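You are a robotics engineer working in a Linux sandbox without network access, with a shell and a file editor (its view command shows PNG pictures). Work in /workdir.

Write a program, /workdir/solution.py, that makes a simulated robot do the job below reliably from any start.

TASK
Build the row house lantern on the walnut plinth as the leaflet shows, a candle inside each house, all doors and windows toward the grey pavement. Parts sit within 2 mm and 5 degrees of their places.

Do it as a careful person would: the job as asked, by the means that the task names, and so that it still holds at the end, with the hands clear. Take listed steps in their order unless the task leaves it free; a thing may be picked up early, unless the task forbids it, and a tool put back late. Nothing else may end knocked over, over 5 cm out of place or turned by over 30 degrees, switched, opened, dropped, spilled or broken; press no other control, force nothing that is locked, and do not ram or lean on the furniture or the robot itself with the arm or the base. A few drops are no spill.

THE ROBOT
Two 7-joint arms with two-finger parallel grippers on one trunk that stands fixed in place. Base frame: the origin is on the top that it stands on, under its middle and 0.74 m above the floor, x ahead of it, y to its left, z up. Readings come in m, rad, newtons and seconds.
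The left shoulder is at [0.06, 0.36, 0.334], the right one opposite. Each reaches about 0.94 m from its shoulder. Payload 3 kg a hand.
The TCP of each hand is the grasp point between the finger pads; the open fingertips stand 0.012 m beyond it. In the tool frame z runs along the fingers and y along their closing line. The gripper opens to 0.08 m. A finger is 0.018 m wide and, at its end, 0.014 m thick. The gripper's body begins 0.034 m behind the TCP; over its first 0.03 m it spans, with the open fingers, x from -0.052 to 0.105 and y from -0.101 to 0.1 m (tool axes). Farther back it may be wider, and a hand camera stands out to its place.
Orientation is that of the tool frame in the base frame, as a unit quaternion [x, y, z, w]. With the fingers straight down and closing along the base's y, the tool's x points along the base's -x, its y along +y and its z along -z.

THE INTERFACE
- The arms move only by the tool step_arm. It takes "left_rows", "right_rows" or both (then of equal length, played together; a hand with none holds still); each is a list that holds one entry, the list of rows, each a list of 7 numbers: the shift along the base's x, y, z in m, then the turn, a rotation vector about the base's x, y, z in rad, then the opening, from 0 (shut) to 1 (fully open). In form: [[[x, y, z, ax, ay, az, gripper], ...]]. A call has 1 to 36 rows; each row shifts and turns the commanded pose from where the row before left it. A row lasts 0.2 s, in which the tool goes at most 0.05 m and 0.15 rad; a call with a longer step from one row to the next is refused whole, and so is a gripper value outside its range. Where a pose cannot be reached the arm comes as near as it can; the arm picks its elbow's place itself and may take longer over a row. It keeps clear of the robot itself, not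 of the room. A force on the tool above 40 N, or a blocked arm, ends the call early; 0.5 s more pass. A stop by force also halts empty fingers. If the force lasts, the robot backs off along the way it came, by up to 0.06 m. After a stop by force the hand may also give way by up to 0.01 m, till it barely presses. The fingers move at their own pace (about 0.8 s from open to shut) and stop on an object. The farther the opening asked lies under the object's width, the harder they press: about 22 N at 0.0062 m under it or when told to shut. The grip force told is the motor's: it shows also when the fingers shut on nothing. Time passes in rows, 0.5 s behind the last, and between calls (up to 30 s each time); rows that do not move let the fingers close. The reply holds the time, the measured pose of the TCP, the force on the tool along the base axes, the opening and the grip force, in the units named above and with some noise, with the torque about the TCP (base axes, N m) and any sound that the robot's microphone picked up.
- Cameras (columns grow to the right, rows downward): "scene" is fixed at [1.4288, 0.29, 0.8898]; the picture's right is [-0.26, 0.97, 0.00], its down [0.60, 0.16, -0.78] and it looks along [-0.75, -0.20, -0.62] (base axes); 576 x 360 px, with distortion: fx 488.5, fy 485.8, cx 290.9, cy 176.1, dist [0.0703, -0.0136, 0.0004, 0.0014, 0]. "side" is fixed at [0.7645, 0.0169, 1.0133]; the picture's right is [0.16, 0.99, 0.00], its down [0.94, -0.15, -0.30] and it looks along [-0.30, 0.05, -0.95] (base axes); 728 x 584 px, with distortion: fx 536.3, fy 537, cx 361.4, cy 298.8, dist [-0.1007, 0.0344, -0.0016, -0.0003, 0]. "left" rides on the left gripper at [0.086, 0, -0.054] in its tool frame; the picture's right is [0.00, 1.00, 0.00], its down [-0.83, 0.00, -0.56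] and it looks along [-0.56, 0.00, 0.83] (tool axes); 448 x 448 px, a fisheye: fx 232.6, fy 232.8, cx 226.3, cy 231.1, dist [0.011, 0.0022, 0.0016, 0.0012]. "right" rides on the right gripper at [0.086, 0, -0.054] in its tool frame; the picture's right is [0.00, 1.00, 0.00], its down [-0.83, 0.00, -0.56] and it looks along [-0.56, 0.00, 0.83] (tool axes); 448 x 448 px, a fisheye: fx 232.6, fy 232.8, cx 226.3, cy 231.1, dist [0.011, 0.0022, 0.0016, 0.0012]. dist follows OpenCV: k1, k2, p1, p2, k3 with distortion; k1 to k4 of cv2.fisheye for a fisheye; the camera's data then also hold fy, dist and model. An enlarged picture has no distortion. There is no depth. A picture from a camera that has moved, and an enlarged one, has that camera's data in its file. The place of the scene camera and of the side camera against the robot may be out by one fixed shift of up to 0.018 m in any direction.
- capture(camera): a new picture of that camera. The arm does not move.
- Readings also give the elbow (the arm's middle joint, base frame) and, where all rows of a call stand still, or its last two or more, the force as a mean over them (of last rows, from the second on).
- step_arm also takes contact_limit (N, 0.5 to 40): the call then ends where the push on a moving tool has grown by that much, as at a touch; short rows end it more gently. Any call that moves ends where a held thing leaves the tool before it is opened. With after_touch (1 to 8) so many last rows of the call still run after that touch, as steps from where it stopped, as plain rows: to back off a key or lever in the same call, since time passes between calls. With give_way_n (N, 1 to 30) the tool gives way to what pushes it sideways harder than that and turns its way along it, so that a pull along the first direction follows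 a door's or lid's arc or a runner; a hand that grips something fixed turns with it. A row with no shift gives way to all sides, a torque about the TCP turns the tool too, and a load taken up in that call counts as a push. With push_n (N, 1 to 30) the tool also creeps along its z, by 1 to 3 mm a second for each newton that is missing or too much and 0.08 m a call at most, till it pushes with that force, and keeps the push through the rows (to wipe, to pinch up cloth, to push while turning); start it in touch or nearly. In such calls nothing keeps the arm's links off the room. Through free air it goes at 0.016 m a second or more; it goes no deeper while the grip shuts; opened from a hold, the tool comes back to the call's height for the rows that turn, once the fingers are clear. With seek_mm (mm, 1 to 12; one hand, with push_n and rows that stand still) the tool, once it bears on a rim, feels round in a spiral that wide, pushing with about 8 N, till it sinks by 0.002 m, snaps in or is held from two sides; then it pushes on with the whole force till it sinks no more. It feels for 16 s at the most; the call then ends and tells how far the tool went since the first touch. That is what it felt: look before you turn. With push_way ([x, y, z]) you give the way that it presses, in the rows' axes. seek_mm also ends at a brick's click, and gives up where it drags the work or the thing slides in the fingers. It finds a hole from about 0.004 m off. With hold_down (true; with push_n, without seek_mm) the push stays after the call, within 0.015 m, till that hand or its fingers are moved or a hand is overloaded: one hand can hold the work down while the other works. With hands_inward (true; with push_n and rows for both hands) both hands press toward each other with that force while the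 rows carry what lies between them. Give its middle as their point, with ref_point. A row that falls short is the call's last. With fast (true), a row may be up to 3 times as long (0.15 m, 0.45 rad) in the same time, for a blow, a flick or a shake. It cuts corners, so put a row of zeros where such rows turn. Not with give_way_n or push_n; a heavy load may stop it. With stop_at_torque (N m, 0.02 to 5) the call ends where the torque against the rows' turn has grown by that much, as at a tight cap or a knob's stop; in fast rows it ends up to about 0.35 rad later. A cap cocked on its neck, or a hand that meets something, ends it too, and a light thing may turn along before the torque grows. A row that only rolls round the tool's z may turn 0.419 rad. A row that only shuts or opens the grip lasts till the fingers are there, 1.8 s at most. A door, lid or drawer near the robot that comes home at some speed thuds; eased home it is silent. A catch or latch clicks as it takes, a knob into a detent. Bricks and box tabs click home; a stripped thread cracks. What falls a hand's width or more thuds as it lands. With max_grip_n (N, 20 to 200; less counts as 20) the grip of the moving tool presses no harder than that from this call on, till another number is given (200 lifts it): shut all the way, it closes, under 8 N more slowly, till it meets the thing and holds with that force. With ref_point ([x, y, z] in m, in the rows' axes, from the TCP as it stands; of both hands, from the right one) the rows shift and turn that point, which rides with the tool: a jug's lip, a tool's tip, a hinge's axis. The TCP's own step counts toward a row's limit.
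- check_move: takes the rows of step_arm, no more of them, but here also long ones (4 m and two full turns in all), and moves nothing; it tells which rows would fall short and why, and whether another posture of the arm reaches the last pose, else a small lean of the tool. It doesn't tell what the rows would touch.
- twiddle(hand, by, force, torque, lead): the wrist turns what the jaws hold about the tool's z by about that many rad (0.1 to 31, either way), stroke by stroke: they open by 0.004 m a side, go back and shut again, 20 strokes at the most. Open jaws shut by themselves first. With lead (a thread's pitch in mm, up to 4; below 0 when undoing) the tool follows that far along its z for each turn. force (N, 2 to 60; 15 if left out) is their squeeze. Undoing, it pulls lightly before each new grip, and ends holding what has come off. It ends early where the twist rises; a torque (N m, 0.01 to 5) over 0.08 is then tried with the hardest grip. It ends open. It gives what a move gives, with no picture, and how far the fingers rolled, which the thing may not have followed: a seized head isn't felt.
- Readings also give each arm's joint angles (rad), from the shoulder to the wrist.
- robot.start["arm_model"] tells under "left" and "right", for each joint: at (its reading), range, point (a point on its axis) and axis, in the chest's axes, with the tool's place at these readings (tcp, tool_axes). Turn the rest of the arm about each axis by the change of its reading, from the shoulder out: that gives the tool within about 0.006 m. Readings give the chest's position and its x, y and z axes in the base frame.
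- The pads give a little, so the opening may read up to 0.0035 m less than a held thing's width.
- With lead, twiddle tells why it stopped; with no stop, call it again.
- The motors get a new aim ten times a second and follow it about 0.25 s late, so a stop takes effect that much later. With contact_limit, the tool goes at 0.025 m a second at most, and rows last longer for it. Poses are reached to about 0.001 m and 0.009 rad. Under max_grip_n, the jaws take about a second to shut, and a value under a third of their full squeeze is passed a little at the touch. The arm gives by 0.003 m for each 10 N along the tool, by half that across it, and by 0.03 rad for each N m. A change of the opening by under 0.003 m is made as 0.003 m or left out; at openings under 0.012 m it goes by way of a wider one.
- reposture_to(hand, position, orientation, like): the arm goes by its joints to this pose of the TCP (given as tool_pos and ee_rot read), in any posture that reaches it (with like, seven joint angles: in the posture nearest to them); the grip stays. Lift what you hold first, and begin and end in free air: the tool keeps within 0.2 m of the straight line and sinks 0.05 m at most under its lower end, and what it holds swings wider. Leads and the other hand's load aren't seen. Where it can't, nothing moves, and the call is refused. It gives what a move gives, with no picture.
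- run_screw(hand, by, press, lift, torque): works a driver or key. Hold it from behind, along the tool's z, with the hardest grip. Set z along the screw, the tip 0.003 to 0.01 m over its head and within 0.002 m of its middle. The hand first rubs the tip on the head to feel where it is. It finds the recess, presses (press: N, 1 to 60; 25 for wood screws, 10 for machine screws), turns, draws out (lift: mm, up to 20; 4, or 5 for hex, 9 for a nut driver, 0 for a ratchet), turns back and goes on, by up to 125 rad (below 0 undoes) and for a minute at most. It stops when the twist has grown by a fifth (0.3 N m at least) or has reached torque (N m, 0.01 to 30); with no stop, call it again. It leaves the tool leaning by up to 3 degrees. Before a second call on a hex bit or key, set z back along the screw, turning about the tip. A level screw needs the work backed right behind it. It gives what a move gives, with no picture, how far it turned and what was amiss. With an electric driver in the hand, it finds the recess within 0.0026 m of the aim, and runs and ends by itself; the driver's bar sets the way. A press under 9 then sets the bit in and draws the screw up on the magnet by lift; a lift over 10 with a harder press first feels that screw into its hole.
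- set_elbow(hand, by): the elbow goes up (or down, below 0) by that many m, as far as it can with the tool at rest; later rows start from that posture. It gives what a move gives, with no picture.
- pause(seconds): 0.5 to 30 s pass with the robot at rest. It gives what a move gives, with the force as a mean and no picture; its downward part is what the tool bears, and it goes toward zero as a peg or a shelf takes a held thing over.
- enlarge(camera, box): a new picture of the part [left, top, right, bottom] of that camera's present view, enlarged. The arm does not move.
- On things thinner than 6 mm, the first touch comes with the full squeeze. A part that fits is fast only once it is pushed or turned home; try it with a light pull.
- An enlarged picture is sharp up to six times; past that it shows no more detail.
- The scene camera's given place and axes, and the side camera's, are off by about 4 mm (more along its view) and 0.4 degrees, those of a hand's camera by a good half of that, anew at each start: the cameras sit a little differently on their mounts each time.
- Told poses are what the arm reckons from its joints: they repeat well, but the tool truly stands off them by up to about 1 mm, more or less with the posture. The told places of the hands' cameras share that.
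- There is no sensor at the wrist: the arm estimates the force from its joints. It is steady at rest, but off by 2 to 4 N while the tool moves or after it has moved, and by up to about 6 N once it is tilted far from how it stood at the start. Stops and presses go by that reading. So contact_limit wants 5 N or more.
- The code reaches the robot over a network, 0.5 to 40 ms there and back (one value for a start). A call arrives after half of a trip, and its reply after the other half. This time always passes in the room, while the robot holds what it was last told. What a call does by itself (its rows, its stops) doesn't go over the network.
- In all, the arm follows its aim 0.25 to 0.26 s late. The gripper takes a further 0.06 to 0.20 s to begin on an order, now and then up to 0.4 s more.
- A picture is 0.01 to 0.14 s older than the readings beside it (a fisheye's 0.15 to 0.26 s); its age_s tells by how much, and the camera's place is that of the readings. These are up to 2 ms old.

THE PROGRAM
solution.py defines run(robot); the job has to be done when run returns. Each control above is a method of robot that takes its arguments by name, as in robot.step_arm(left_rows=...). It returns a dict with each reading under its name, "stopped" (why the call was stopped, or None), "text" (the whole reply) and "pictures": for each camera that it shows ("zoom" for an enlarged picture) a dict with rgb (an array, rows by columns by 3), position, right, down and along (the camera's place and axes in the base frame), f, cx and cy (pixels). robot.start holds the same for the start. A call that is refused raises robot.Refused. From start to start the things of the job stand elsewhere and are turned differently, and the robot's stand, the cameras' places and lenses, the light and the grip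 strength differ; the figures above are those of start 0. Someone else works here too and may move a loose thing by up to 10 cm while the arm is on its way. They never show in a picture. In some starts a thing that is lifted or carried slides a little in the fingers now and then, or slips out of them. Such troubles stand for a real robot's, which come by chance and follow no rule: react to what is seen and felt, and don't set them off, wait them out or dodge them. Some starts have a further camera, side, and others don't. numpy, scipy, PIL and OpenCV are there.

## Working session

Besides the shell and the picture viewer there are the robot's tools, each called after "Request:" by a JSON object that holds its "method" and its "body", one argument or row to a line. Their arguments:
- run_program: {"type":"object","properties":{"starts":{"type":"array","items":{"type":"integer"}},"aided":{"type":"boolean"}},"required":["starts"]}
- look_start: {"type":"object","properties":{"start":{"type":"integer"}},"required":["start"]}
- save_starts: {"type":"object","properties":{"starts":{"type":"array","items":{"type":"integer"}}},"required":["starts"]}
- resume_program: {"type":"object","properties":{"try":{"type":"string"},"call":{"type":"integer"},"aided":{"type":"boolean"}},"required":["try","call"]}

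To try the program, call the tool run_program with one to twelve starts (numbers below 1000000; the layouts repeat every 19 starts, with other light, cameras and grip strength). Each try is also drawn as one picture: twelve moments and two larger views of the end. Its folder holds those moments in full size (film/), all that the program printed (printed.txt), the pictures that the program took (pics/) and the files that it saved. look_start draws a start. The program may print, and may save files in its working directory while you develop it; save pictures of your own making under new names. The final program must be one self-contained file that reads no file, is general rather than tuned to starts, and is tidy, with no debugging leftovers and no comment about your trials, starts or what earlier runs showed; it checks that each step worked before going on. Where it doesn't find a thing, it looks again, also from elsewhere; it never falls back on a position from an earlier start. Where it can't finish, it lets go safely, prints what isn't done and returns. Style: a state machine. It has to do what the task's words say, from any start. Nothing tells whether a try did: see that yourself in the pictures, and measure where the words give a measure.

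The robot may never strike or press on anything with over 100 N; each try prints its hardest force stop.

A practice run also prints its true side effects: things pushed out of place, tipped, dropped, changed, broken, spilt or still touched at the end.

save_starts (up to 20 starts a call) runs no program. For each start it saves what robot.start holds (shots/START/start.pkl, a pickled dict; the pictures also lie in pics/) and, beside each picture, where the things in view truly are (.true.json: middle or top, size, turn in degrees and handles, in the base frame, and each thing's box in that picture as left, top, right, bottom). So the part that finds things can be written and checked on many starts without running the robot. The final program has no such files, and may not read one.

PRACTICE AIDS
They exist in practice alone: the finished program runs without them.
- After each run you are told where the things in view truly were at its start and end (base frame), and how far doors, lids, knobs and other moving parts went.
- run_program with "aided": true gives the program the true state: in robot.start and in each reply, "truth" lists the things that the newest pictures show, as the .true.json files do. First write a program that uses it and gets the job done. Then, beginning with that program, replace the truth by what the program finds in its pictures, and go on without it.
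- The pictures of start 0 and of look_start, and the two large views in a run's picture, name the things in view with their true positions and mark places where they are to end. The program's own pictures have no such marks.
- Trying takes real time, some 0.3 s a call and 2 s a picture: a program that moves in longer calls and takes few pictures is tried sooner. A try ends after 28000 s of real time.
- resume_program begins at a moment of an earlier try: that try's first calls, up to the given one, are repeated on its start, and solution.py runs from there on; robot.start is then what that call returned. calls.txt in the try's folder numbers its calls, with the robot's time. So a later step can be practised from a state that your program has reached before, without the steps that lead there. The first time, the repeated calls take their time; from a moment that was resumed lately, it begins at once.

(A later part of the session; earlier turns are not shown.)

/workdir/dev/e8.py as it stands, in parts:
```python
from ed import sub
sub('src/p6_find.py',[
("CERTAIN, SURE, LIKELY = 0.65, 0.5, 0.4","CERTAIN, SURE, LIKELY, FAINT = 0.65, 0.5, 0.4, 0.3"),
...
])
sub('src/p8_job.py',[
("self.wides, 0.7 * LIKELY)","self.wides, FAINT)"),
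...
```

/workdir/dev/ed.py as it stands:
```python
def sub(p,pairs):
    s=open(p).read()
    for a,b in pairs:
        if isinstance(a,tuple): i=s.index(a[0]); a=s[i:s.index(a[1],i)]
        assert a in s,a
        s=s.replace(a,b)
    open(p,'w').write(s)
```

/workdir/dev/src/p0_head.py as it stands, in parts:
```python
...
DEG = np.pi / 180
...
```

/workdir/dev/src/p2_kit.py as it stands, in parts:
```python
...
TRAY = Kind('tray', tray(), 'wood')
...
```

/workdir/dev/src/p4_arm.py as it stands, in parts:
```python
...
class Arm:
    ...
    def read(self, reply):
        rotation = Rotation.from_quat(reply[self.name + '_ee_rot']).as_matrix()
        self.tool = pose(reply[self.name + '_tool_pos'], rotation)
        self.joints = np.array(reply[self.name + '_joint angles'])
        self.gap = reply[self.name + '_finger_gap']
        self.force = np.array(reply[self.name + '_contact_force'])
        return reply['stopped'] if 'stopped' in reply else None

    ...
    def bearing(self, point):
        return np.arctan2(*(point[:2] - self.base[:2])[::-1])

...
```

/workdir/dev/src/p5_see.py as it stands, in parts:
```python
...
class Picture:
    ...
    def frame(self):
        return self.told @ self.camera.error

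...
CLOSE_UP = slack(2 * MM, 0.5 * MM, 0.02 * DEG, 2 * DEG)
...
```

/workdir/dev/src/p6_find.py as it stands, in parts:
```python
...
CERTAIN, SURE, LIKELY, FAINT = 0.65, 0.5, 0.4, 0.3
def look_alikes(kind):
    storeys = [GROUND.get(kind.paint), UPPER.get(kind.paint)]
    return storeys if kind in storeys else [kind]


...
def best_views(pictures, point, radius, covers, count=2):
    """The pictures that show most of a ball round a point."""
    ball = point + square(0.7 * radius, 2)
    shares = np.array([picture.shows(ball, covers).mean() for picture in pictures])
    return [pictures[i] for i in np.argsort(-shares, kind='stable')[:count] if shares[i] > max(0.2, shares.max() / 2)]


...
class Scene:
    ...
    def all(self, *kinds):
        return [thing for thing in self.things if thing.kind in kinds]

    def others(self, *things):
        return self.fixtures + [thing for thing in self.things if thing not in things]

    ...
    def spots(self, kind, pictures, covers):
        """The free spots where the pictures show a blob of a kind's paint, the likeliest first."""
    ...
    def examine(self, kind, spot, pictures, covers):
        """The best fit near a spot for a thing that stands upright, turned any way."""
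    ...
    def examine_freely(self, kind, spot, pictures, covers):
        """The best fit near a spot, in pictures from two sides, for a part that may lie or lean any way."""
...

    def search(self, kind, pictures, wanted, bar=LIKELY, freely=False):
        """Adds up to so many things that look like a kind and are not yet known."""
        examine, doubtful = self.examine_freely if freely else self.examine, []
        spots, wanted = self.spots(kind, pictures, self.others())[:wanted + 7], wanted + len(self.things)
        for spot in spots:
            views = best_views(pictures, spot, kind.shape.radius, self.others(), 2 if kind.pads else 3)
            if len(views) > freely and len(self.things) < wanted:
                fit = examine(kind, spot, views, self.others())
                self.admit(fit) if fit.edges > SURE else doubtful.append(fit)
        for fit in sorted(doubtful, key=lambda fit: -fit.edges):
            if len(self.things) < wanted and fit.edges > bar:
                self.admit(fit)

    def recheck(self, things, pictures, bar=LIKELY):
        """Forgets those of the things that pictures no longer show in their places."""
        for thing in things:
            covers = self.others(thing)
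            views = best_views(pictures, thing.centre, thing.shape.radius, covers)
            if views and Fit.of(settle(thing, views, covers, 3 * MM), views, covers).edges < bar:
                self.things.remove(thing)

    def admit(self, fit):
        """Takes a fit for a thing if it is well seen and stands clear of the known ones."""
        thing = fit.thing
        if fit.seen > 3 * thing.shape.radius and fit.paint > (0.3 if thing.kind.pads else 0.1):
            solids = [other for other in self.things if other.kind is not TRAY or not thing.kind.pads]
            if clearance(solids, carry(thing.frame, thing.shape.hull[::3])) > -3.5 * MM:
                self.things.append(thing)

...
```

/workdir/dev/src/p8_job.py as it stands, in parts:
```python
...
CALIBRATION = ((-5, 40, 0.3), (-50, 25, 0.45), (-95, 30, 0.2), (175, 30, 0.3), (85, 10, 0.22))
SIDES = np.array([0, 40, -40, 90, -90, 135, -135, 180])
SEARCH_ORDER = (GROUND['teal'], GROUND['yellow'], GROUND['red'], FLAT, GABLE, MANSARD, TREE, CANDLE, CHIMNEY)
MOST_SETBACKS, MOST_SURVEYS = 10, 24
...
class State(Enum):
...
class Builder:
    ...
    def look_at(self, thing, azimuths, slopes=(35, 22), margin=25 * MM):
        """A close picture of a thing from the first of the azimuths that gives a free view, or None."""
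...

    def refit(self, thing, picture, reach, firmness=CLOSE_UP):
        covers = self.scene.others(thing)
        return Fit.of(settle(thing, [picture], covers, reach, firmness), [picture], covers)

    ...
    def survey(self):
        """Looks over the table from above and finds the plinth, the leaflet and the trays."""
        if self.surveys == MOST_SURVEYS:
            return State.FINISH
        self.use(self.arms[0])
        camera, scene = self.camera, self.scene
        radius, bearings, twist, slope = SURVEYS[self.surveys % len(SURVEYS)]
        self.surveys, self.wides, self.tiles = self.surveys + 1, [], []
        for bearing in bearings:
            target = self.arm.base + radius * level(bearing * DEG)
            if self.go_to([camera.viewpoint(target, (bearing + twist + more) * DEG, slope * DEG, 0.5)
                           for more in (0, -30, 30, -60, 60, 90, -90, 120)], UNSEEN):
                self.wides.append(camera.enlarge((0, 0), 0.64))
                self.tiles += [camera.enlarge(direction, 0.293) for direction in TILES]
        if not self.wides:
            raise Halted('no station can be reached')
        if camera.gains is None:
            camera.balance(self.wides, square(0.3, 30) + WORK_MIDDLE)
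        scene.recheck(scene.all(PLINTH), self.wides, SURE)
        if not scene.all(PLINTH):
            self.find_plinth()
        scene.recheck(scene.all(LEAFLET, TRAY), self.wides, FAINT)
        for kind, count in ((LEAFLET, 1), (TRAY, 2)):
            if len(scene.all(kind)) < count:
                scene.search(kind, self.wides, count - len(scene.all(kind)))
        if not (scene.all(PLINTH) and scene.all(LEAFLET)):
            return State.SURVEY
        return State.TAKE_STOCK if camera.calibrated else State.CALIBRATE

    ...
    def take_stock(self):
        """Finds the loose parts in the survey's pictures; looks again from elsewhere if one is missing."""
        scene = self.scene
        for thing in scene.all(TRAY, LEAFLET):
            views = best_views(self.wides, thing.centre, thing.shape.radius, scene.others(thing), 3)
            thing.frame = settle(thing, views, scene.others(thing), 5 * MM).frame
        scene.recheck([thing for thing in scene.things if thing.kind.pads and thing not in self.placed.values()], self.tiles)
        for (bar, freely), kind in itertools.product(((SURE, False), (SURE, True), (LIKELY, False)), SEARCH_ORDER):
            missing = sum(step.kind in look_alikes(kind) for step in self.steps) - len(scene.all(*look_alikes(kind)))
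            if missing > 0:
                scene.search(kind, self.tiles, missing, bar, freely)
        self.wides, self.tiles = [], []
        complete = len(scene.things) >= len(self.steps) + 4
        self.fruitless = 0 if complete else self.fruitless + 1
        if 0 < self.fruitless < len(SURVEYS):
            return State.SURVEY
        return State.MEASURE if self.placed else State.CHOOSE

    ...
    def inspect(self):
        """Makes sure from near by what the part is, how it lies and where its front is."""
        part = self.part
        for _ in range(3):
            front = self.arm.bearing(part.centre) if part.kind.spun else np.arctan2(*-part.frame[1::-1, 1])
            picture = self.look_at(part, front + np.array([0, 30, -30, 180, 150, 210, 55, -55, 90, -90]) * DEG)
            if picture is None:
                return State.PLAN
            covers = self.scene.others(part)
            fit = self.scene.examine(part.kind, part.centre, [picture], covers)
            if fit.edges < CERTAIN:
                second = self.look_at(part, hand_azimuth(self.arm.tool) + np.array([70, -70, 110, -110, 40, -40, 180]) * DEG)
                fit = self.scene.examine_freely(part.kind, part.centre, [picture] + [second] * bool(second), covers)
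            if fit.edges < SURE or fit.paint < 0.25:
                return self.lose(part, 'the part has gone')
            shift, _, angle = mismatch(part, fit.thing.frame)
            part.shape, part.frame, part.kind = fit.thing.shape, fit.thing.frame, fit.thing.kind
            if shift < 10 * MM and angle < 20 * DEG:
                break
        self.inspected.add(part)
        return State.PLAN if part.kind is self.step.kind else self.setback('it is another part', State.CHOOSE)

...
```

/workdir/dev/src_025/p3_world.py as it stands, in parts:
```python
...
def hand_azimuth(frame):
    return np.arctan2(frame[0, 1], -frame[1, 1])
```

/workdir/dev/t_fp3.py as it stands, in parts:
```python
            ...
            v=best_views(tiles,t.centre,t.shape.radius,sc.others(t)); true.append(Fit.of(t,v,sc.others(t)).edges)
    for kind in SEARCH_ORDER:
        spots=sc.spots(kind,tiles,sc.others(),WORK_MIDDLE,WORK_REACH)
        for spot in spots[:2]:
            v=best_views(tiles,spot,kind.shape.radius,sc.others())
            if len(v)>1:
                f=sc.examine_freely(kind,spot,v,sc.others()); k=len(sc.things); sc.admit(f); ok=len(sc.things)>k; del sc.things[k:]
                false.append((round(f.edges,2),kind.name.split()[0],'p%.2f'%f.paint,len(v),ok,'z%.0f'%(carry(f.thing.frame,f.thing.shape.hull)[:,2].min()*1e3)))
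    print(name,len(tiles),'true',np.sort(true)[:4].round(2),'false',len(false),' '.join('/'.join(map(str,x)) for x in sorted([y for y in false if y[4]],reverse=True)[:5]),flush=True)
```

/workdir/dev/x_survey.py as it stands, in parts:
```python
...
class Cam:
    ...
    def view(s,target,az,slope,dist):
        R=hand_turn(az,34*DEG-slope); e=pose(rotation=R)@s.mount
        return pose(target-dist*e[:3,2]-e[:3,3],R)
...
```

Request:
{"method": "run_program", "body": {
  "starts": [91,110,129],
  "aided": true
}}

```text
start 91: the program ran to its end; ended at 1858 s after 1350 calls; force stops 0; side effects: none; picture: runs/028_start91/film.png
truly, at the start (base frame, m): walnut plinth middle [0.412, -0.005, 0.013], turned -76.0 degrees; battery candle middle [0.486, 0.245, 0.021], turned 43.0 degrees; red ground floor piece middle [0.247, -0.219, 0.029], turned 45.0 degrees; red upper floor piece middle [0.306, -0.161, 0.026], turned 44.0 degrees; gable roof piece middle [0.599, 0.132, 0.023], turned 46.0 degrees; battery candle middle [0.653, 0.269, 0.021], turned -169.0 degrees; teal ground floor piece middle [0.153, -0.222, 0.029], turned 47.0 degrees; teal upper floor piece middle [0.193, -0.047, 0.026], turned 42.0 degrees; teal upper floor piece middle [0.134, -0.106, 0.026], turned 47.0 degrees; flat roof piece middle [0.25, -0.104, 0.017], turned 44.0 degrees; chimney pot middle [0.653, 0.186, 0.016], turned 88.0 degrees; battery candle middle [0.716, 0.222, 0.021], turned -46.0 degrees; yellow ground floor piece middle [0.191, -0.163, 0.029], turned 45.0 degrees; yellow upper floor piece middle [0.542, 0.189, 0.026], turned 47.0 degrees; mansard roof piece middle [0.076, -0.165, 0.023], turned 45.0 degrees; chimney pot middle [0.479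, 0.338, 0.007], turned 43.0 degrees
truly, at the end (base frame, m): walnut plinth middle [0.413, -0.005, 0.013], turned -76.0 degrees; battery candle middle [0.404, 0.053, 0.032], turned 8.0 degrees; red ground floor piece middle [0.404, 0.053, 0.04], turned -77.0 degrees; red upper floor piece middle [0.404, 0.053, 0.079], turned -77.0 degrees; gable roof piece middle [0.404, 0.053, 0.112], turned -77.0 degrees; battery candle middle [0.418, -0.004, 0.032], turned 155.0 degrees; teal ground floor piece middle [0.418, -0.004, 0.04], turned -76.0 degrees; teal upper floor piece middle [0.418, -0.004, 0.079], turned -76.0 degrees; teal upper floor piece middle [0.418, -0.004, 0.115], turned -76.0 degrees; flat roof piece middle [0.418, -0.004, 0.142], turned -76.0 degrees; chimney pot middle [0.441, -0.051, 0.132], turned 52.0 degrees; battery candle middle [0.432, -0.06, 0.032], turned -56.0 degrees; yellow ground floor piece middle [0.432, -0.061, 0.04], turned -76.0 degrees; yellow upper floor piece middle [0.432, -0.061, 0.079], turned -77.0 degrees; mansard roof piece middle [0.432, -0.061, 0.112], turned -77.0 degrees; chimney pot middle [0.479, 0.338, 0.007], turned 43.0 degrees
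@199 candle 2: the part has gone
@765 chimney pot 7: no such part is to be seen
@814 chimney pot 7: no such part is to be seen
@862 chimney pot 7: no such part is to be seen
@910 chimney pot 7: there is no way to grip it
@1022 chimney pot 7: no such part is to be seen
@1070 chimney pot 7: no such part is to be seen
@1118 chimney pot 7: no such part is to be seen
@1166 chimney pot 7: no such part is to be seen
@1219 chimney pot 7: no such part is to be seen
@1267 chimney pot 7: no such part is to be seen
Not done: the chimney pot of panel 7, the tree of panel 8, the tree of panel 8
SUM calls 1350 t 1858 real 2753 maxcpu 132 rss 439 worst 0.5 -0.2 teal ground floor

start 110: the program ran to its end; ended at 1213 s after 962 calls; force stops 0; side effects: none; picture: runs/028_start110/film.png
truly, at the start (base frame, m): walnut plinth middle [0.412, -0.005, 0.013], turned -76.0 degrees; battery candle middle [0.486, 0.245, 0.021], turned 43.0 degrees; red ground floor piece middle [0.247, -0.219, 0.029], turned 45.0 degrees; red upper floor piece middle [0.306, -0.161, 0.026], turned 44.0 degrees; gable roof piece middle [0.599, 0.132, 0.023], turned 46.0 degrees; battery candle middle [0.653, 0.269, 0.021], turned -169.0 degrees; teal ground floor piece middle [0.153, -0.222, 0.029], turned 46.0 degrees; teal upper floor piece middle [0.193, -0.047, 0.026], turned 42.0 degrees; teal upper floor piece middle [0.134, -0.106, 0.026], turned 47.0 degrees; flat roof piece middle [0.25, -0.104, 0.017], turned 44.0 degrees; chimney pot middle [0.653, 0.186, 0.016], turned 88.0 degrees; battery candle middle [0.716, 0.222, 0.021], turned -46.0 degrees; yellow ground floor piece middle [0.191, -0.163, 0.029], turned 45.0 degrees; yellow upper floor piece middle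 [0.542, 0.189, 0.026], turned 47.0 degrees; mansard roof piece middle [0.076, -0.165, 0.023], turned 45.0 degrees; chimney pot middle [0.479, 0.338, 0.007], turned 43.0 degrees
truly, at the end (base frame, m): walnut plinth middle [0.413, -0.005, 0.013], turned -76.0 degrees; battery candle middle [0.404, 0.052, 0.032], turned 19.0 degrees; red ground floor piece middle [0.404, 0.053, 0.04], turned -76.0 degrees; red upper floor piece middle [0.404, 0.053, 0.079], turned -76.0 degrees; gable roof piece middle [0.404, 0.054, 0.112], turned -76.0 degrees; battery candle middle [0.418, -0.004, 0.032], turned 156.0 degrees; teal ground floor piece middle [0.417, -0.003, 0.04], turned -76.0 degrees; teal upper floor piece middle [0.418, -0.003, 0.079], turned -76.0 degrees; teal upper floor piece middle [0.417, -0.003, 0.115], turned -77.0 degrees; flat roof piece middle [0.417, -0.003, 0.142], turned -77.0 degrees; chimney pot middle [0.441, -0.049, 0.132], turned 52.0 degrees; battery candle middle [0.431, -0.06, 0.032], turned -58.0 degrees; yellow ground floor piece middle [0.431, -0.06, 0.04], turned -77.0 degrees; yellow upper floor piece middle [0.432, -0.06, 0.079], turned -76.0 degrees; mansard roof piece middle [0.431, -0.06, 0.112], turned -76.0 degrees; chimney pot middle [0.43, -0.013, 0.155], turned 88.0 degrees
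@649 chimney pot 7: the part has gone
@731 chimney pot 7: a part is set aside
@830 tree 8: it does not go down
@840 tree 8: it does not go down
The lantern is built.
SUM calls 962 t 1214 real 1356 maxcpu 17 rss 426 worst 1.2 -0.6 tree

start 129: the program ran to its end; ended at 1104 s after 865 calls; force stops 0; side effects: none; picture: runs/028_start129/film.png
truly, at the start (base frame, m): walnut plinth middle [0.412, -0.005, 0.013], turned -76.0 degrees; battery candle middle [0.486, 0.245, 0.021], turned 43.0 degrees; red ground floor piece middle [0.247, -0.219, 0.029], turned 45.0 degrees; red upper floor piece middle [0.306, -0.161, 0.026], turned 44.0 degrees; gable roof piece middle [0.599, 0.132, 0.023], turned 46.0 degrees; battery candle middle [0.653, 0.269, 0.021], turned -169.0 degrees; teal ground floor piece middle [0.153, -0.222, 0.029], turned 47.0 degrees; teal upper floor piece middle [0.193, -0.047, 0.026], turned 42.0 degrees; teal upper floor piece middle [0.134, -0.106, 0.026], turned 47.0 degrees; flat roof piece middle [0.25, -0.104, 0.017], turned 44.0 degrees; chimney pot middle [0.653, 0.186, 0.016], turned 88.0 degrees; battery candle middle [0.716, 0.222, 0.021], turned -46.0 degrees; yellow ground floor piece middle [0.191, -0.163, 0.029], turned 45.0 degrees; yellow upper floor piece middle [0.542, 0.189, 0.026], turned 47.0 degrees; mansard roof piece middle [0.076, -0.165, 0.023], turned 45.0 degrees; chimney pot middle [0.479, 0.338, 0.007], turned 43.0 degrees
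truly, at the end (base frame, m): walnut plinth middle [0.412, -0.005, 0.013], turned -76.0 degrees; battery candle middle [0.404, 0.053, 0.032], turned 20.0 degrees; red ground floor piece middle [0.403, 0.053, 0.04], turned -76.0 degrees; red upper floor piece middle [0.403, 0.053, 0.079], turned -76.0 degrees; gable roof piece middle [0.403, 0.054, 0.112], turned -77.0 degrees; battery candle middle [0.418, -0.004, 0.032], turned 155.0 degrees; teal ground floor piece middle [0.418, -0.004, 0.04], turned -76.0 degrees; teal upper floor piece middle [0.417, -0.004, 0.079], turned -76.0 degrees; teal upper floor piece middle [0.418, -0.005, 0.115], turned -77.0 degrees; flat roof piece middle [0.417, -0.005, 0.142], turned -76.0 degrees; chimney pot middle [0.442, -0.05, 0.132], turned 57.0 degrees; battery candle middle [0.431, -0.06, 0.032], turned 139.0 degrees; yellow ground floor piece middle [0.431, -0.061, 0.04], turned -76.0 degrees; yellow upper floor piece middle [0.432, -0.061, 0.079], turned -77.0 degrees; mansard roof piece middle [0.432, -0.061, 0.112], turned -77.0 degrees; chimney pot middle [0.43, -0.014, 0.155], turned 131.0 degrees
@675 chimney pot 7: a part is set aside
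The lantern is built.
SUM calls 865 t 1104 real 1220 maxcpu 25 rss 412 worst 1.1 0.5 gable roof
```

```bash
cd /workdir/runs; head -14 028_start91/debug.txt | cut -c1-140; echo ...; awk '/no such part/{c++} c>=1' 028_start91/debug.txt | grep -v "gauge\|^    [0-9]\|choose" | sed -n 1,50p | cut -c1-140; echo; grep -B4 -A14 "chimney pot of panel 7: the part has gone" 028_start110/debug.txt | cut -c1-140
```

```text
survey>CALIBRATE n36 t27 real37 cpu6 4 things
calibrate>TAKE_STOCK n57 t59 real65 cpu2 [-0.2 -0.1 -3.7] [-0.11 -0.07  0.05]
    examine_freely@57 flat roof 2 e0.54 p0.85 s938 lean 2 err -1.2 -0.6 y0.2
    examine_freely@57 tree 2 e0.50 p0.86 s390 lean 0 
    examine_freely@57 tree 2 e0.64 p0.50 s42 lean 83 
    examine_freely@57 tree 2 e0.33 p0.30 s113 lean 60 
    examine_freely@57 tree 2 e0.32 p0.05 s206 lean 16 
    examine_freely@57 chimney pot 2 e0.40 p0.70 s252 lean 105 err -7.1 8.3 y0.0
    examine_freely@57 chimney pot 2 e0.36 p0.15 s229 lean 84 
    examine_freely@57 chimney pot 2 e0.45 p0.32 s127 lean 68 err 4.4 -20.7 y0.0
    examine_freely@57 chimney pot 2 e0.29 p0.19 s149 lean 66 
    examine_freely@57 chimney pot 2 e0.62 p0.00 s110 lean 88 err 23.3 -12.7 y0.0
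    examine_freely@57 chimney pot 2 e0.26 p0.18 s183 lean 115 
    examine_freely@57 chimney pot 2 e0.80 p0.20 s42 lean 71 
...
Setback with the chimney pot of panel 7: no such part is to be seen
survey>TAKE_STOCK n797 t1000 real1337 cpu1 20 things
    examine_freely@797 chimney pot 2 e0.37 p0.58 s252 lean 122 err -4.2 5.9 y0.0
    examine_freely@797 chimney pot 2 e0.48 p0.16 s71 lean 18 
    examine_freely@797 chimney pot 2 e0.58 p0.11 s121 lean 56 
    examine_freely@797 chimney pot 2 e0.00 p0.00 s0 lean 80 
    examine_freely@797 chimney pot 2 e0.18 p0.02 s14 lean 80 
    examine_freely@797 chimney pot 2 e0.36 p0.09 s208 lean 156 
    examine_freely@797 chimney pot 2 e0.77 p0.02 s65 lean 72 
    examine_freely@797 chimney pot 2 e0.00 p0.00 s0 lean 86 
take_stock>MEASURE n797 t1000 real1395 cpu57 20 things
Setback with the chimney pot of panel 7: no such part is to be seen
survey>TAKE_STOCK n846 t1072 real1459 cpu1 20 things
    examine_freely@846 chimney pot 2 e0.41 p0.63 s254 lean 81 err 5.8 -8.1 y0.0
    examine_freely@846 chimney pot 2 e0.50 p0.23 s94 lean 41 
    examine_freely@846 chimney pot 2 e0.05 p0.28 s24 lean 108 
    examine_freely@846 chimney pot 2 e0.00 p0.00 s0 lean 85 
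    examine_freely@846 chimney pot 2 e0.20 p0.03 s33 lean 86 
take_stock>MEASURE n846 t1072 real1502 cpu43 20 things
Setback with the chimney pot of panel 7: no such part is to be seen
survey>TAKE_STOCK n894 t1145 real1574 cpu1 20 things
    examine_freely@894 chimney pot 2 e0.45 p0.67 s251 lean 104 err -7.7 8.0 y0.0
    examine_freely@894 chimney pot 2 e0.58 p0.18 s96 lean 99 
    examine_freely@894 chimney pot 2 e0.60 p0.09 s120 lean 51 
    examine_freely@894 chimney pot 2 e0.47 p0.08 s194 lean 48 
    examine_freely@894 chimney pot 2 e0.54 p0.32 s49 lean 92 
take_stock>MEASURE n894 t1145 real1615 cpu41 21 things
Setback with the chimney pot of panel 7: there is no way to grip it
plan>SURVEY n910 t1197 real1670 cpu17 
survey>TAKE_STOCK n942 t1234 real1703 cpu1 20 things
    examine_freely@942 chimney pot 2 e0.46 p0.65 s250 lean 81 err 7.1 -8.7 y0.0
    examine_freely@942 chimney pot 2 e0.19 p0.03 s21 lean 80 
    examine_freely@942 chimney pot 2 e0.44 p0.20 s69 lean 103 
    examine_freely@942 chimney pot 2 e0.11 p0.02 s16 lean 80 
    examine_freely@942 chimney pot 2 e0.44 p0.11 s174 lean 165 
    examine_freely@942 chimney pot 2 e0.72 p0.01 s64 lean 72 
    examine_freely@942 chimney pot 2 e0.58 p0.00 s68 lean 99 
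    examine_freely@942 chimney pot 2 e0.63 p0.02 s128 lean 90 
take_stock>SURVEY n942 t1234 real1768 cpu64 20 things
survey>TAKE_STOCK n974 t1282 real1811 cpu1 20 things
    examine_freely@974 chimney pot 2 e0.44 p0.66 s253 lean 81 err 6.5 -7.8 y0.0
    examine_freely@974 chimney pot 2 e0.55 p0.23 s58 lean 59 
    examine_freely@974 chimney pot 2 e0.06 p0.24 s22 lean 89 
    examine_freely@974 chimney pot 2 e0.47 p0.02 s120 lean 76 
    examine_freely@974 chimney pot 2 e0.09 p0.30 s20 lean 115 
    examine_freely@974 chimney pot 2 e0.49 p0.17 s115 lean 101 
take_stock>SURVEY n974 t1282 real1862 cpu51 20 things
survey>TAKE_STOCK n1006 t1328 real1906 cpu1 20 things
    examine_freely@1006 chimney pot 2 e0.44 p0.70 s252 lean 105 err -7.6 8.3 y0.0
    examine_freely@1006 chimney pot 2 e0.38 p0.19 s66 lean 169 

    build@641 True err 0.3 0.4 y-0.5
choose>INSPECT n641 t764 real842 cpu0 == the chimney pot of panel 7
    examine@645 chimney pot 1 e0.04 p0.07 s130 lean 0 
    examine_freely@649 chimney pot 2 e0.37 p0.05 s127 lean 80 
Setback with the chimney pot of panel 7: the part has gone
inspect>SURVEY n649 t772 real858 cpu8 
survey>TAKE_STOCK n681 t797 real886 cpu1 20 things
    examine_freely@681 chimney pot 2 e0.57 p0.61 s247 lean 83 err 7.1 -7.1 y0.0
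take_stock>MEASURE n681 t797 real895 cpu9 21 things
    gauge@698 4 views cam [ 0.   1.2 -0.1] [ 0.24 -0.03 -0.04] plinth e0.82 err -0.0 0.5 y-0.3
    6(-0.4 -0.2 z0.8 y0.1 e63) 9(-0.8 -0.3 z0.7 y0.0 e71) 10(-0.6 -0.2 z0.7 y-0.2 e78) 11(-0.2 -0.0 z0.6 y0.1 e77) 12(-0.7 -0.3 z0.8 y0.1 e6
choose>INSPECT n698 t828 real922 cpu0 == the chimney pot of panel 7
    examine@702 chimney pot 1 e0.29 p0.49 s132 lean 0 err 8.5 1.6 y0.0
    examine_freely@706 chimney pot 2 e0.89 p0.82 s253 lean 87 err 7.4 -7.2 y0.0
inspect>PLAN n706 t840 real939 cpu8 
plan>APPROACH n711 t863 real964 cpu10 left final=False az131 tilt3 gap28 at [-0.017  0.     0.01 ]
    refit@715 chimney pot e0.86 p0.92 s131 moved [-1.3  0.4  0.1] err 6.1 -6.8 y0.0
    feel -0.3 force [1.7 0.5 1.5]
grasp>TRANSPORT n720 t875 real974 cpu0 gap 13.8
```

```bash
cd /workdir/dev; export OMP_NUM_THREADS=1; cat t_st.py; cat all_st.sh; cat > /tmp/e1.py <<'EOF'
from ed import sub
sub('src/p6_find.py',[
(("    def search(self, kind, pictures, wanted, bar=LIKELY, freely=False):","    def recheck("),
'''    def candidates(self, kind, pictures, count):
        """The fits for an upright thing of a kind at so many of the likeliest free spots."""
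        for spot in self.spots(kind, pictures, self.others())[:count]:
            views = best_views(pictures, spot, kind.shape.radius, self.others(), 2 if kind.pads else 3)
            if views:
                yield self.examine(kind, spot, views, self.others())

    def search(self, kind, pictures, wanted, bar):
        """Adds up to so many things that look like a kind and are not yet known."""
        enough, doubtful = len(self.things) + wanted, []
        for fit in self.candidates(kind, pictures, wanted + 7) if wanted > 0 else ():
            self.admit(fit) if fit.edges > SURE else doubtful.append(fit)
            if len(self.things) == enough:
                return
        for fit in sorted(doubtful, key=lambda fit: -fit.edges):
            if len(self.things) < enough and fit.edges > bar:
                self.admit(fit)

'''),
])
sub('src/p8_job.py',[
('''            if len(scene.all(kind)) < count:
                scene.search(kind, self.wides, count - len(scene.all(kind)))
''','''            scene.search(kind, self.wides, count - len(scene.all(kind)), LIKELY)
'''),
(('''        for (bar, freely), kind in itertools.product(''','''        self.wides, self.tiles = [], []
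        complete'''),
'''        for kind in SEARCH_ORDER:
            scene.search(kind, self.tiles, self.missing(kind), SURE)
        for kind in filter(self.missing, SEARCH_ORDER):
            for far in scene.candidates(kind, self.tiles, self.missing(kind) + 4):
                near = self.scrutinise(far.thing)
                if near.edges > SURE if near else far.edges > LIKELY:
                    scene.admit(near or far)
                if not self.missing(kind):
                    break
'''),
("complete = len(scene.things) >= len(self.steps) + 4\n","complete = len(scene.all(TRAY)) == 2 and not any(map(self.missing, SEARCH_ORDER))\n"),
('''    def refit(self, thing, picture, reach, firmness=CLOSE_UP):''','''    def scrutinise(self, part):
        """The best reading of a loose part from near by, in doubt from two sides; None if there is no view."""
        front = self.arm.bearing(part.centre) if part.kind.spun else np.arctan2(*-part.frame[1::-1, 1])
        picture, covers = self.look_at(part, front + FRONT_VIEWS * DEG), self.scene.others(part)
        fit = picture and self.scene.examine(part.kind, part.centre, [picture], covers)
        if fit and fit.edges < CERTAIN:
            second = self.look_at(part, hand_azimuth(self.arm.tool) + CROSS_VIEWS * DEG)
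            return self.scene.examine_freely(part.kind, part.centre, [picture, second] if second else [picture], covers)
        return fit

    def missing(self, kind):
        """How many parts that look like a kind are still to be found."""
        return max(0, sum(step.kind in look_alikes(kind) for step in self.steps) - len(self.scene.all(*look_alikes(kind))))

    def refit(self, thing, picture, reach, firmness=CLOSE_UP):'''),
(('''            front = self.arm.bearing(part.centre) if part.kind.spun else np.arctan2(*-part.frame[1::-1, 1])
            picture = self.look_at(part, front + np''','''            if fit.edges < SURE or fit.paint < 0.25:'''),
'''            fit = self.scrutinise(part)
            if fit is None:
                return State.PLAN
'''),
("SIDES = np.array([0, 40, -40, 90, -90, 135, -135, 180])\n","""# Azimuths to look from, the best first: any side, those that show a front or a back, and those across a first view.
SIDES = np.array([0, 40, -40, 90, -90, 135, -135, 180])
FRONT_VIEWS = np.array([0, 30, -30, 180, 150, 210, 55, -55, 90, -90])
CROSS_VIEWS = np.array([70, -70, 110, -110, 40, -40, 180])
"""),
])
EOF
python3 -c "exec(open('/tmp/e1.py').read())"; sed -n '/def take_stock/,/def plan/p' src/p8_job.py; sed -n '/def candidates/,/def admit/p' src/p6_find.py | tail -14
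```

```text
from t_sv import *
for name in sys.argv[2:]:
  r=Run(name)
  for lo,hi,j in stock_calls(r)[:int(sys.argv[1])]:
    b=r.at(r.snaps[j]['n']+1); b.scene.things=b.scene.all(TRAY,PLINTH,LEAFLET)+list(b.placed.values()); b.wides,b.tiles=survey_pics(r,lo,hi,b); t0=time.process_time(); b.take_stock()
    bad=[]; loose=[a for a in b.scene.things if a.kind.pads]
    for t in [from_truth(t) for t in b.truth if t['name']!='walnut plinth']:
        m=min(loose,key=lambda a:length(a.centre-t.centre))
        if not(length(m.centre-t.centre)<4*MM and m.kind is t.kind and lean(m.frame)<.1): bad.append((t.kind.name,m.kind.name,round(length(m.centre-t.centre)*1e3),round(lean(m.frame)/DEG)))
    print(name,lo,len(b.scene.things),'%.0fs'%(time.process_time()-t0),bad,[round(lean(t.frame)/DEG) for t in b.scene.all(TREE) if lean(t.frame)>.1] or '',flush=True)
export OMP_NUM_THREADS=1
R=($(cd /workdir/runs; ls 02*/calls.pkl | cut -d/ -f1)); A=(); B=()
for i in "${!R[@]}"; do if ((i%2)); then A+=(${R[i]}); else B+=(${R[i]}); fi; done
python3 t_st.py $1 "${A[@]}" > /tmp/s1.txt 2>&1 & python3 t_st.py $1 "${B[@]}" > /tmp/s2.txt 2>&1; wait; sort /tmp/s1.txt /tmp/s2.txt | cut -c1-200
    def take_stock(self):
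        """Finds the loose parts in the survey's pictures; looks again from elsewhere if one is missing."""
        scene = self.scene
        for thing in scene.all(TRAY, LEAFLET):
            views = best_views(self.wides, thing.centre, thing.shape.radius, scene.others(thing), 3)
            thing.frame = settle(thing, views, scene.others(thing), 5 * MM).frame
        scene.recheck([thing for thing in scene.things if thing.kind.pads and thing not in self.placed.values()], self.tiles)
        for kind in SEARCH_ORDER:
            scene.search(kind, self.tiles, self.missing(kind), SURE)
        for kind in filter(self.missing, SEARCH_ORDER):
            for far in scene.candidates(kind, self.tiles, self.missing(kind) + 4):
                near = self.scrutinise(far.thing)
                if near.edges > SURE if near else far.edges > LIKELY:
                    scene.admit(near or far)
                if not self.missing(kind):
                    break
        self.wides, self.tiles = [], []
        complete = len(scene.all(TRAY)) == 2 and not any(map(self.missing, SEARCH_ORDER))
        self.fruitless = 0 if complete else self.fruitless + 1
        if 0 < self.fruitless < len(SURVEYS):
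            return State.SURVEY
        return State.MEASURE if self.placed else State.CHOOSE

    def choose(self):
        """Picks the leaflet's next step and a part for it."""
        due = [step for step in self.steps if step not in self.verified]
        due = [step for step in due if step.panel == due[0].panel and self.setbacks[step] < MOST_SETBACKS]
        step = min(due, key=lambda step: self.setbacks[step] // 3, default=None)
        self.use(self.arms[0])
        if not self.measured and (step is None or step.panel > self.step.panel):
            return State.MEASURE
        if step is None:
            return State.FINISH
        self.step = step
        if step in self.placed:
            return State.VERIFY
        goal = carry(self.plinth.frame, step.place[:3, 3])
        parts = [thing for thing in self.scene.all(*look_alikes(step.kind)) if thing not in self.placed.values()]
        parts = [thing for thing in parts if thing.kind is step.kind] or [thing for thing in parts if thing not in self.inspected]
        if not parts:
            return self.setback('no such part is to be seen', State.SURVEY)
        parts.sort(key=lambda thing: length(thing.centre - goal))
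        self.part = parts[self.setbacks[step] // 2 % len(parts)]
        return State.INSPECT

    def inspect(self):
        """Makes sure from near by what the part is, how it lies and where its front is."""
        part = self.part
        for _ in range(3):
            fit = self.scrutinise(part)
            if fit is None:
                return State.PLAN
            if fit.edges < SURE or fit.paint < 0.25:
                return self.lose(part, 'the part has gone')
            shift, _, angle = mismatch(part, fit.thing.frame)
            part.shape, part.frame, part.kind = fit.thing.shape, fit.thing.frame, fit.thing.kind
            if shift < 10 * MM and angle < 20 * DEG:
                break
        self.inspected.add(part)
        return State.PLAN if part.kind is self.step.kind else self.setback('it is another part', State.CHOOSE)

    def plan(self):
                return
        for fit in sorted(doubtful, key=lambda fit: -fit.edges):
            if len(self.things) < enough and fit.edges > bar:
                self.admit(fit)

    def recheck(self, things, pictures, bar=LIKELY):
        """Forgets those of the things that pictures no longer show in their places."""
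        for thing in things:
            covers = self.others(thing)
            views = best_views(pictures, thing.centre, thing.shape.radius, covers)
            if views and Fit.of(settle(thing, views, covers, 3 * MM), views, covers).edges < bar:
                self.things.remove(thing)

    def admit(self, fit):
```

```bash
cd /workdir/dev; ls; wc -l src/*.py; ls /workdir/runs | tail -20
```

```text
all_big.sh
all_st.sh
base.py
build.py
col.sh
e1.py
e2.py
e3.py
e4.py
e5.py
e6.py
e7.py
e8.py
ed.py
fin.py
kin0.py
meas.py
mont.py
mont2.py
moves.py
off.py
par1.pkl
par2.pkl
rp.py
scene_10.pkl
scene_13.pkl
scene_15.pkl
scene_24.pkl
scene_3.pkl
scene_8.pkl
sf1.py
sf2.py
sf3.py
sf4.py
shapefit.py
src
src_019
src_021
src_024
src_025
stats.py
t_arm.py
t_balls.py
t_bias.py
t_big.py
t_big2.py
t_big3.py
t_blk.py
t_cal.py
t_cal2.py
t_chain.py
t_col.py
t_es.py
t_find.py
t_find2.py
t_find3.py
t_flip.py
t_flip2.py
t_fp.py
t_fp2.py
t_fp3.py
t_free.py
t_grip.py
t_held.py
t_held2.py
t_j6.py
t_map.py
t_mast.py
t_mast2.py
t_nr.py
t_off.py
t_off2.py
t_peg.py
t_pl.py
t_plan.py
t_plan0.py
t_q.py
t_rel.py
t_rel2.py
t_rep.py
t_sh.py
t_sing.py
t_st.py
t_sv.py
t_time.py
t_track.py
t_track2.py
t_ver.py
t_why.py
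t_why2.py
t_why3.py
t_why4.py
tr1.py
util.py
vw.py
x_fault.py
x_fault2.py
x_log.py
x_mast.py
x_survey.py
x_trim.py
    92 src/p0_head.py
   141 src/p1_mesh.py
   145 src/p2_kit.py
    83 src/p3_world.py
   279 src/p4_arm.py
   414 src/p5_see.py
   168 src/p6_find.py
   229 src/p7_plan.py
   579 src/p8_job.py
  2130 total
025_start44
025_start46
025_start51
025_start54
026_start58
026_start59
026_start62
026_start64
026_start65
026_start66
026_start67
027_start68
027_start69
027_start70
027_start71
027_start72
027_start73
028_start110
028_start129
028_start91
```

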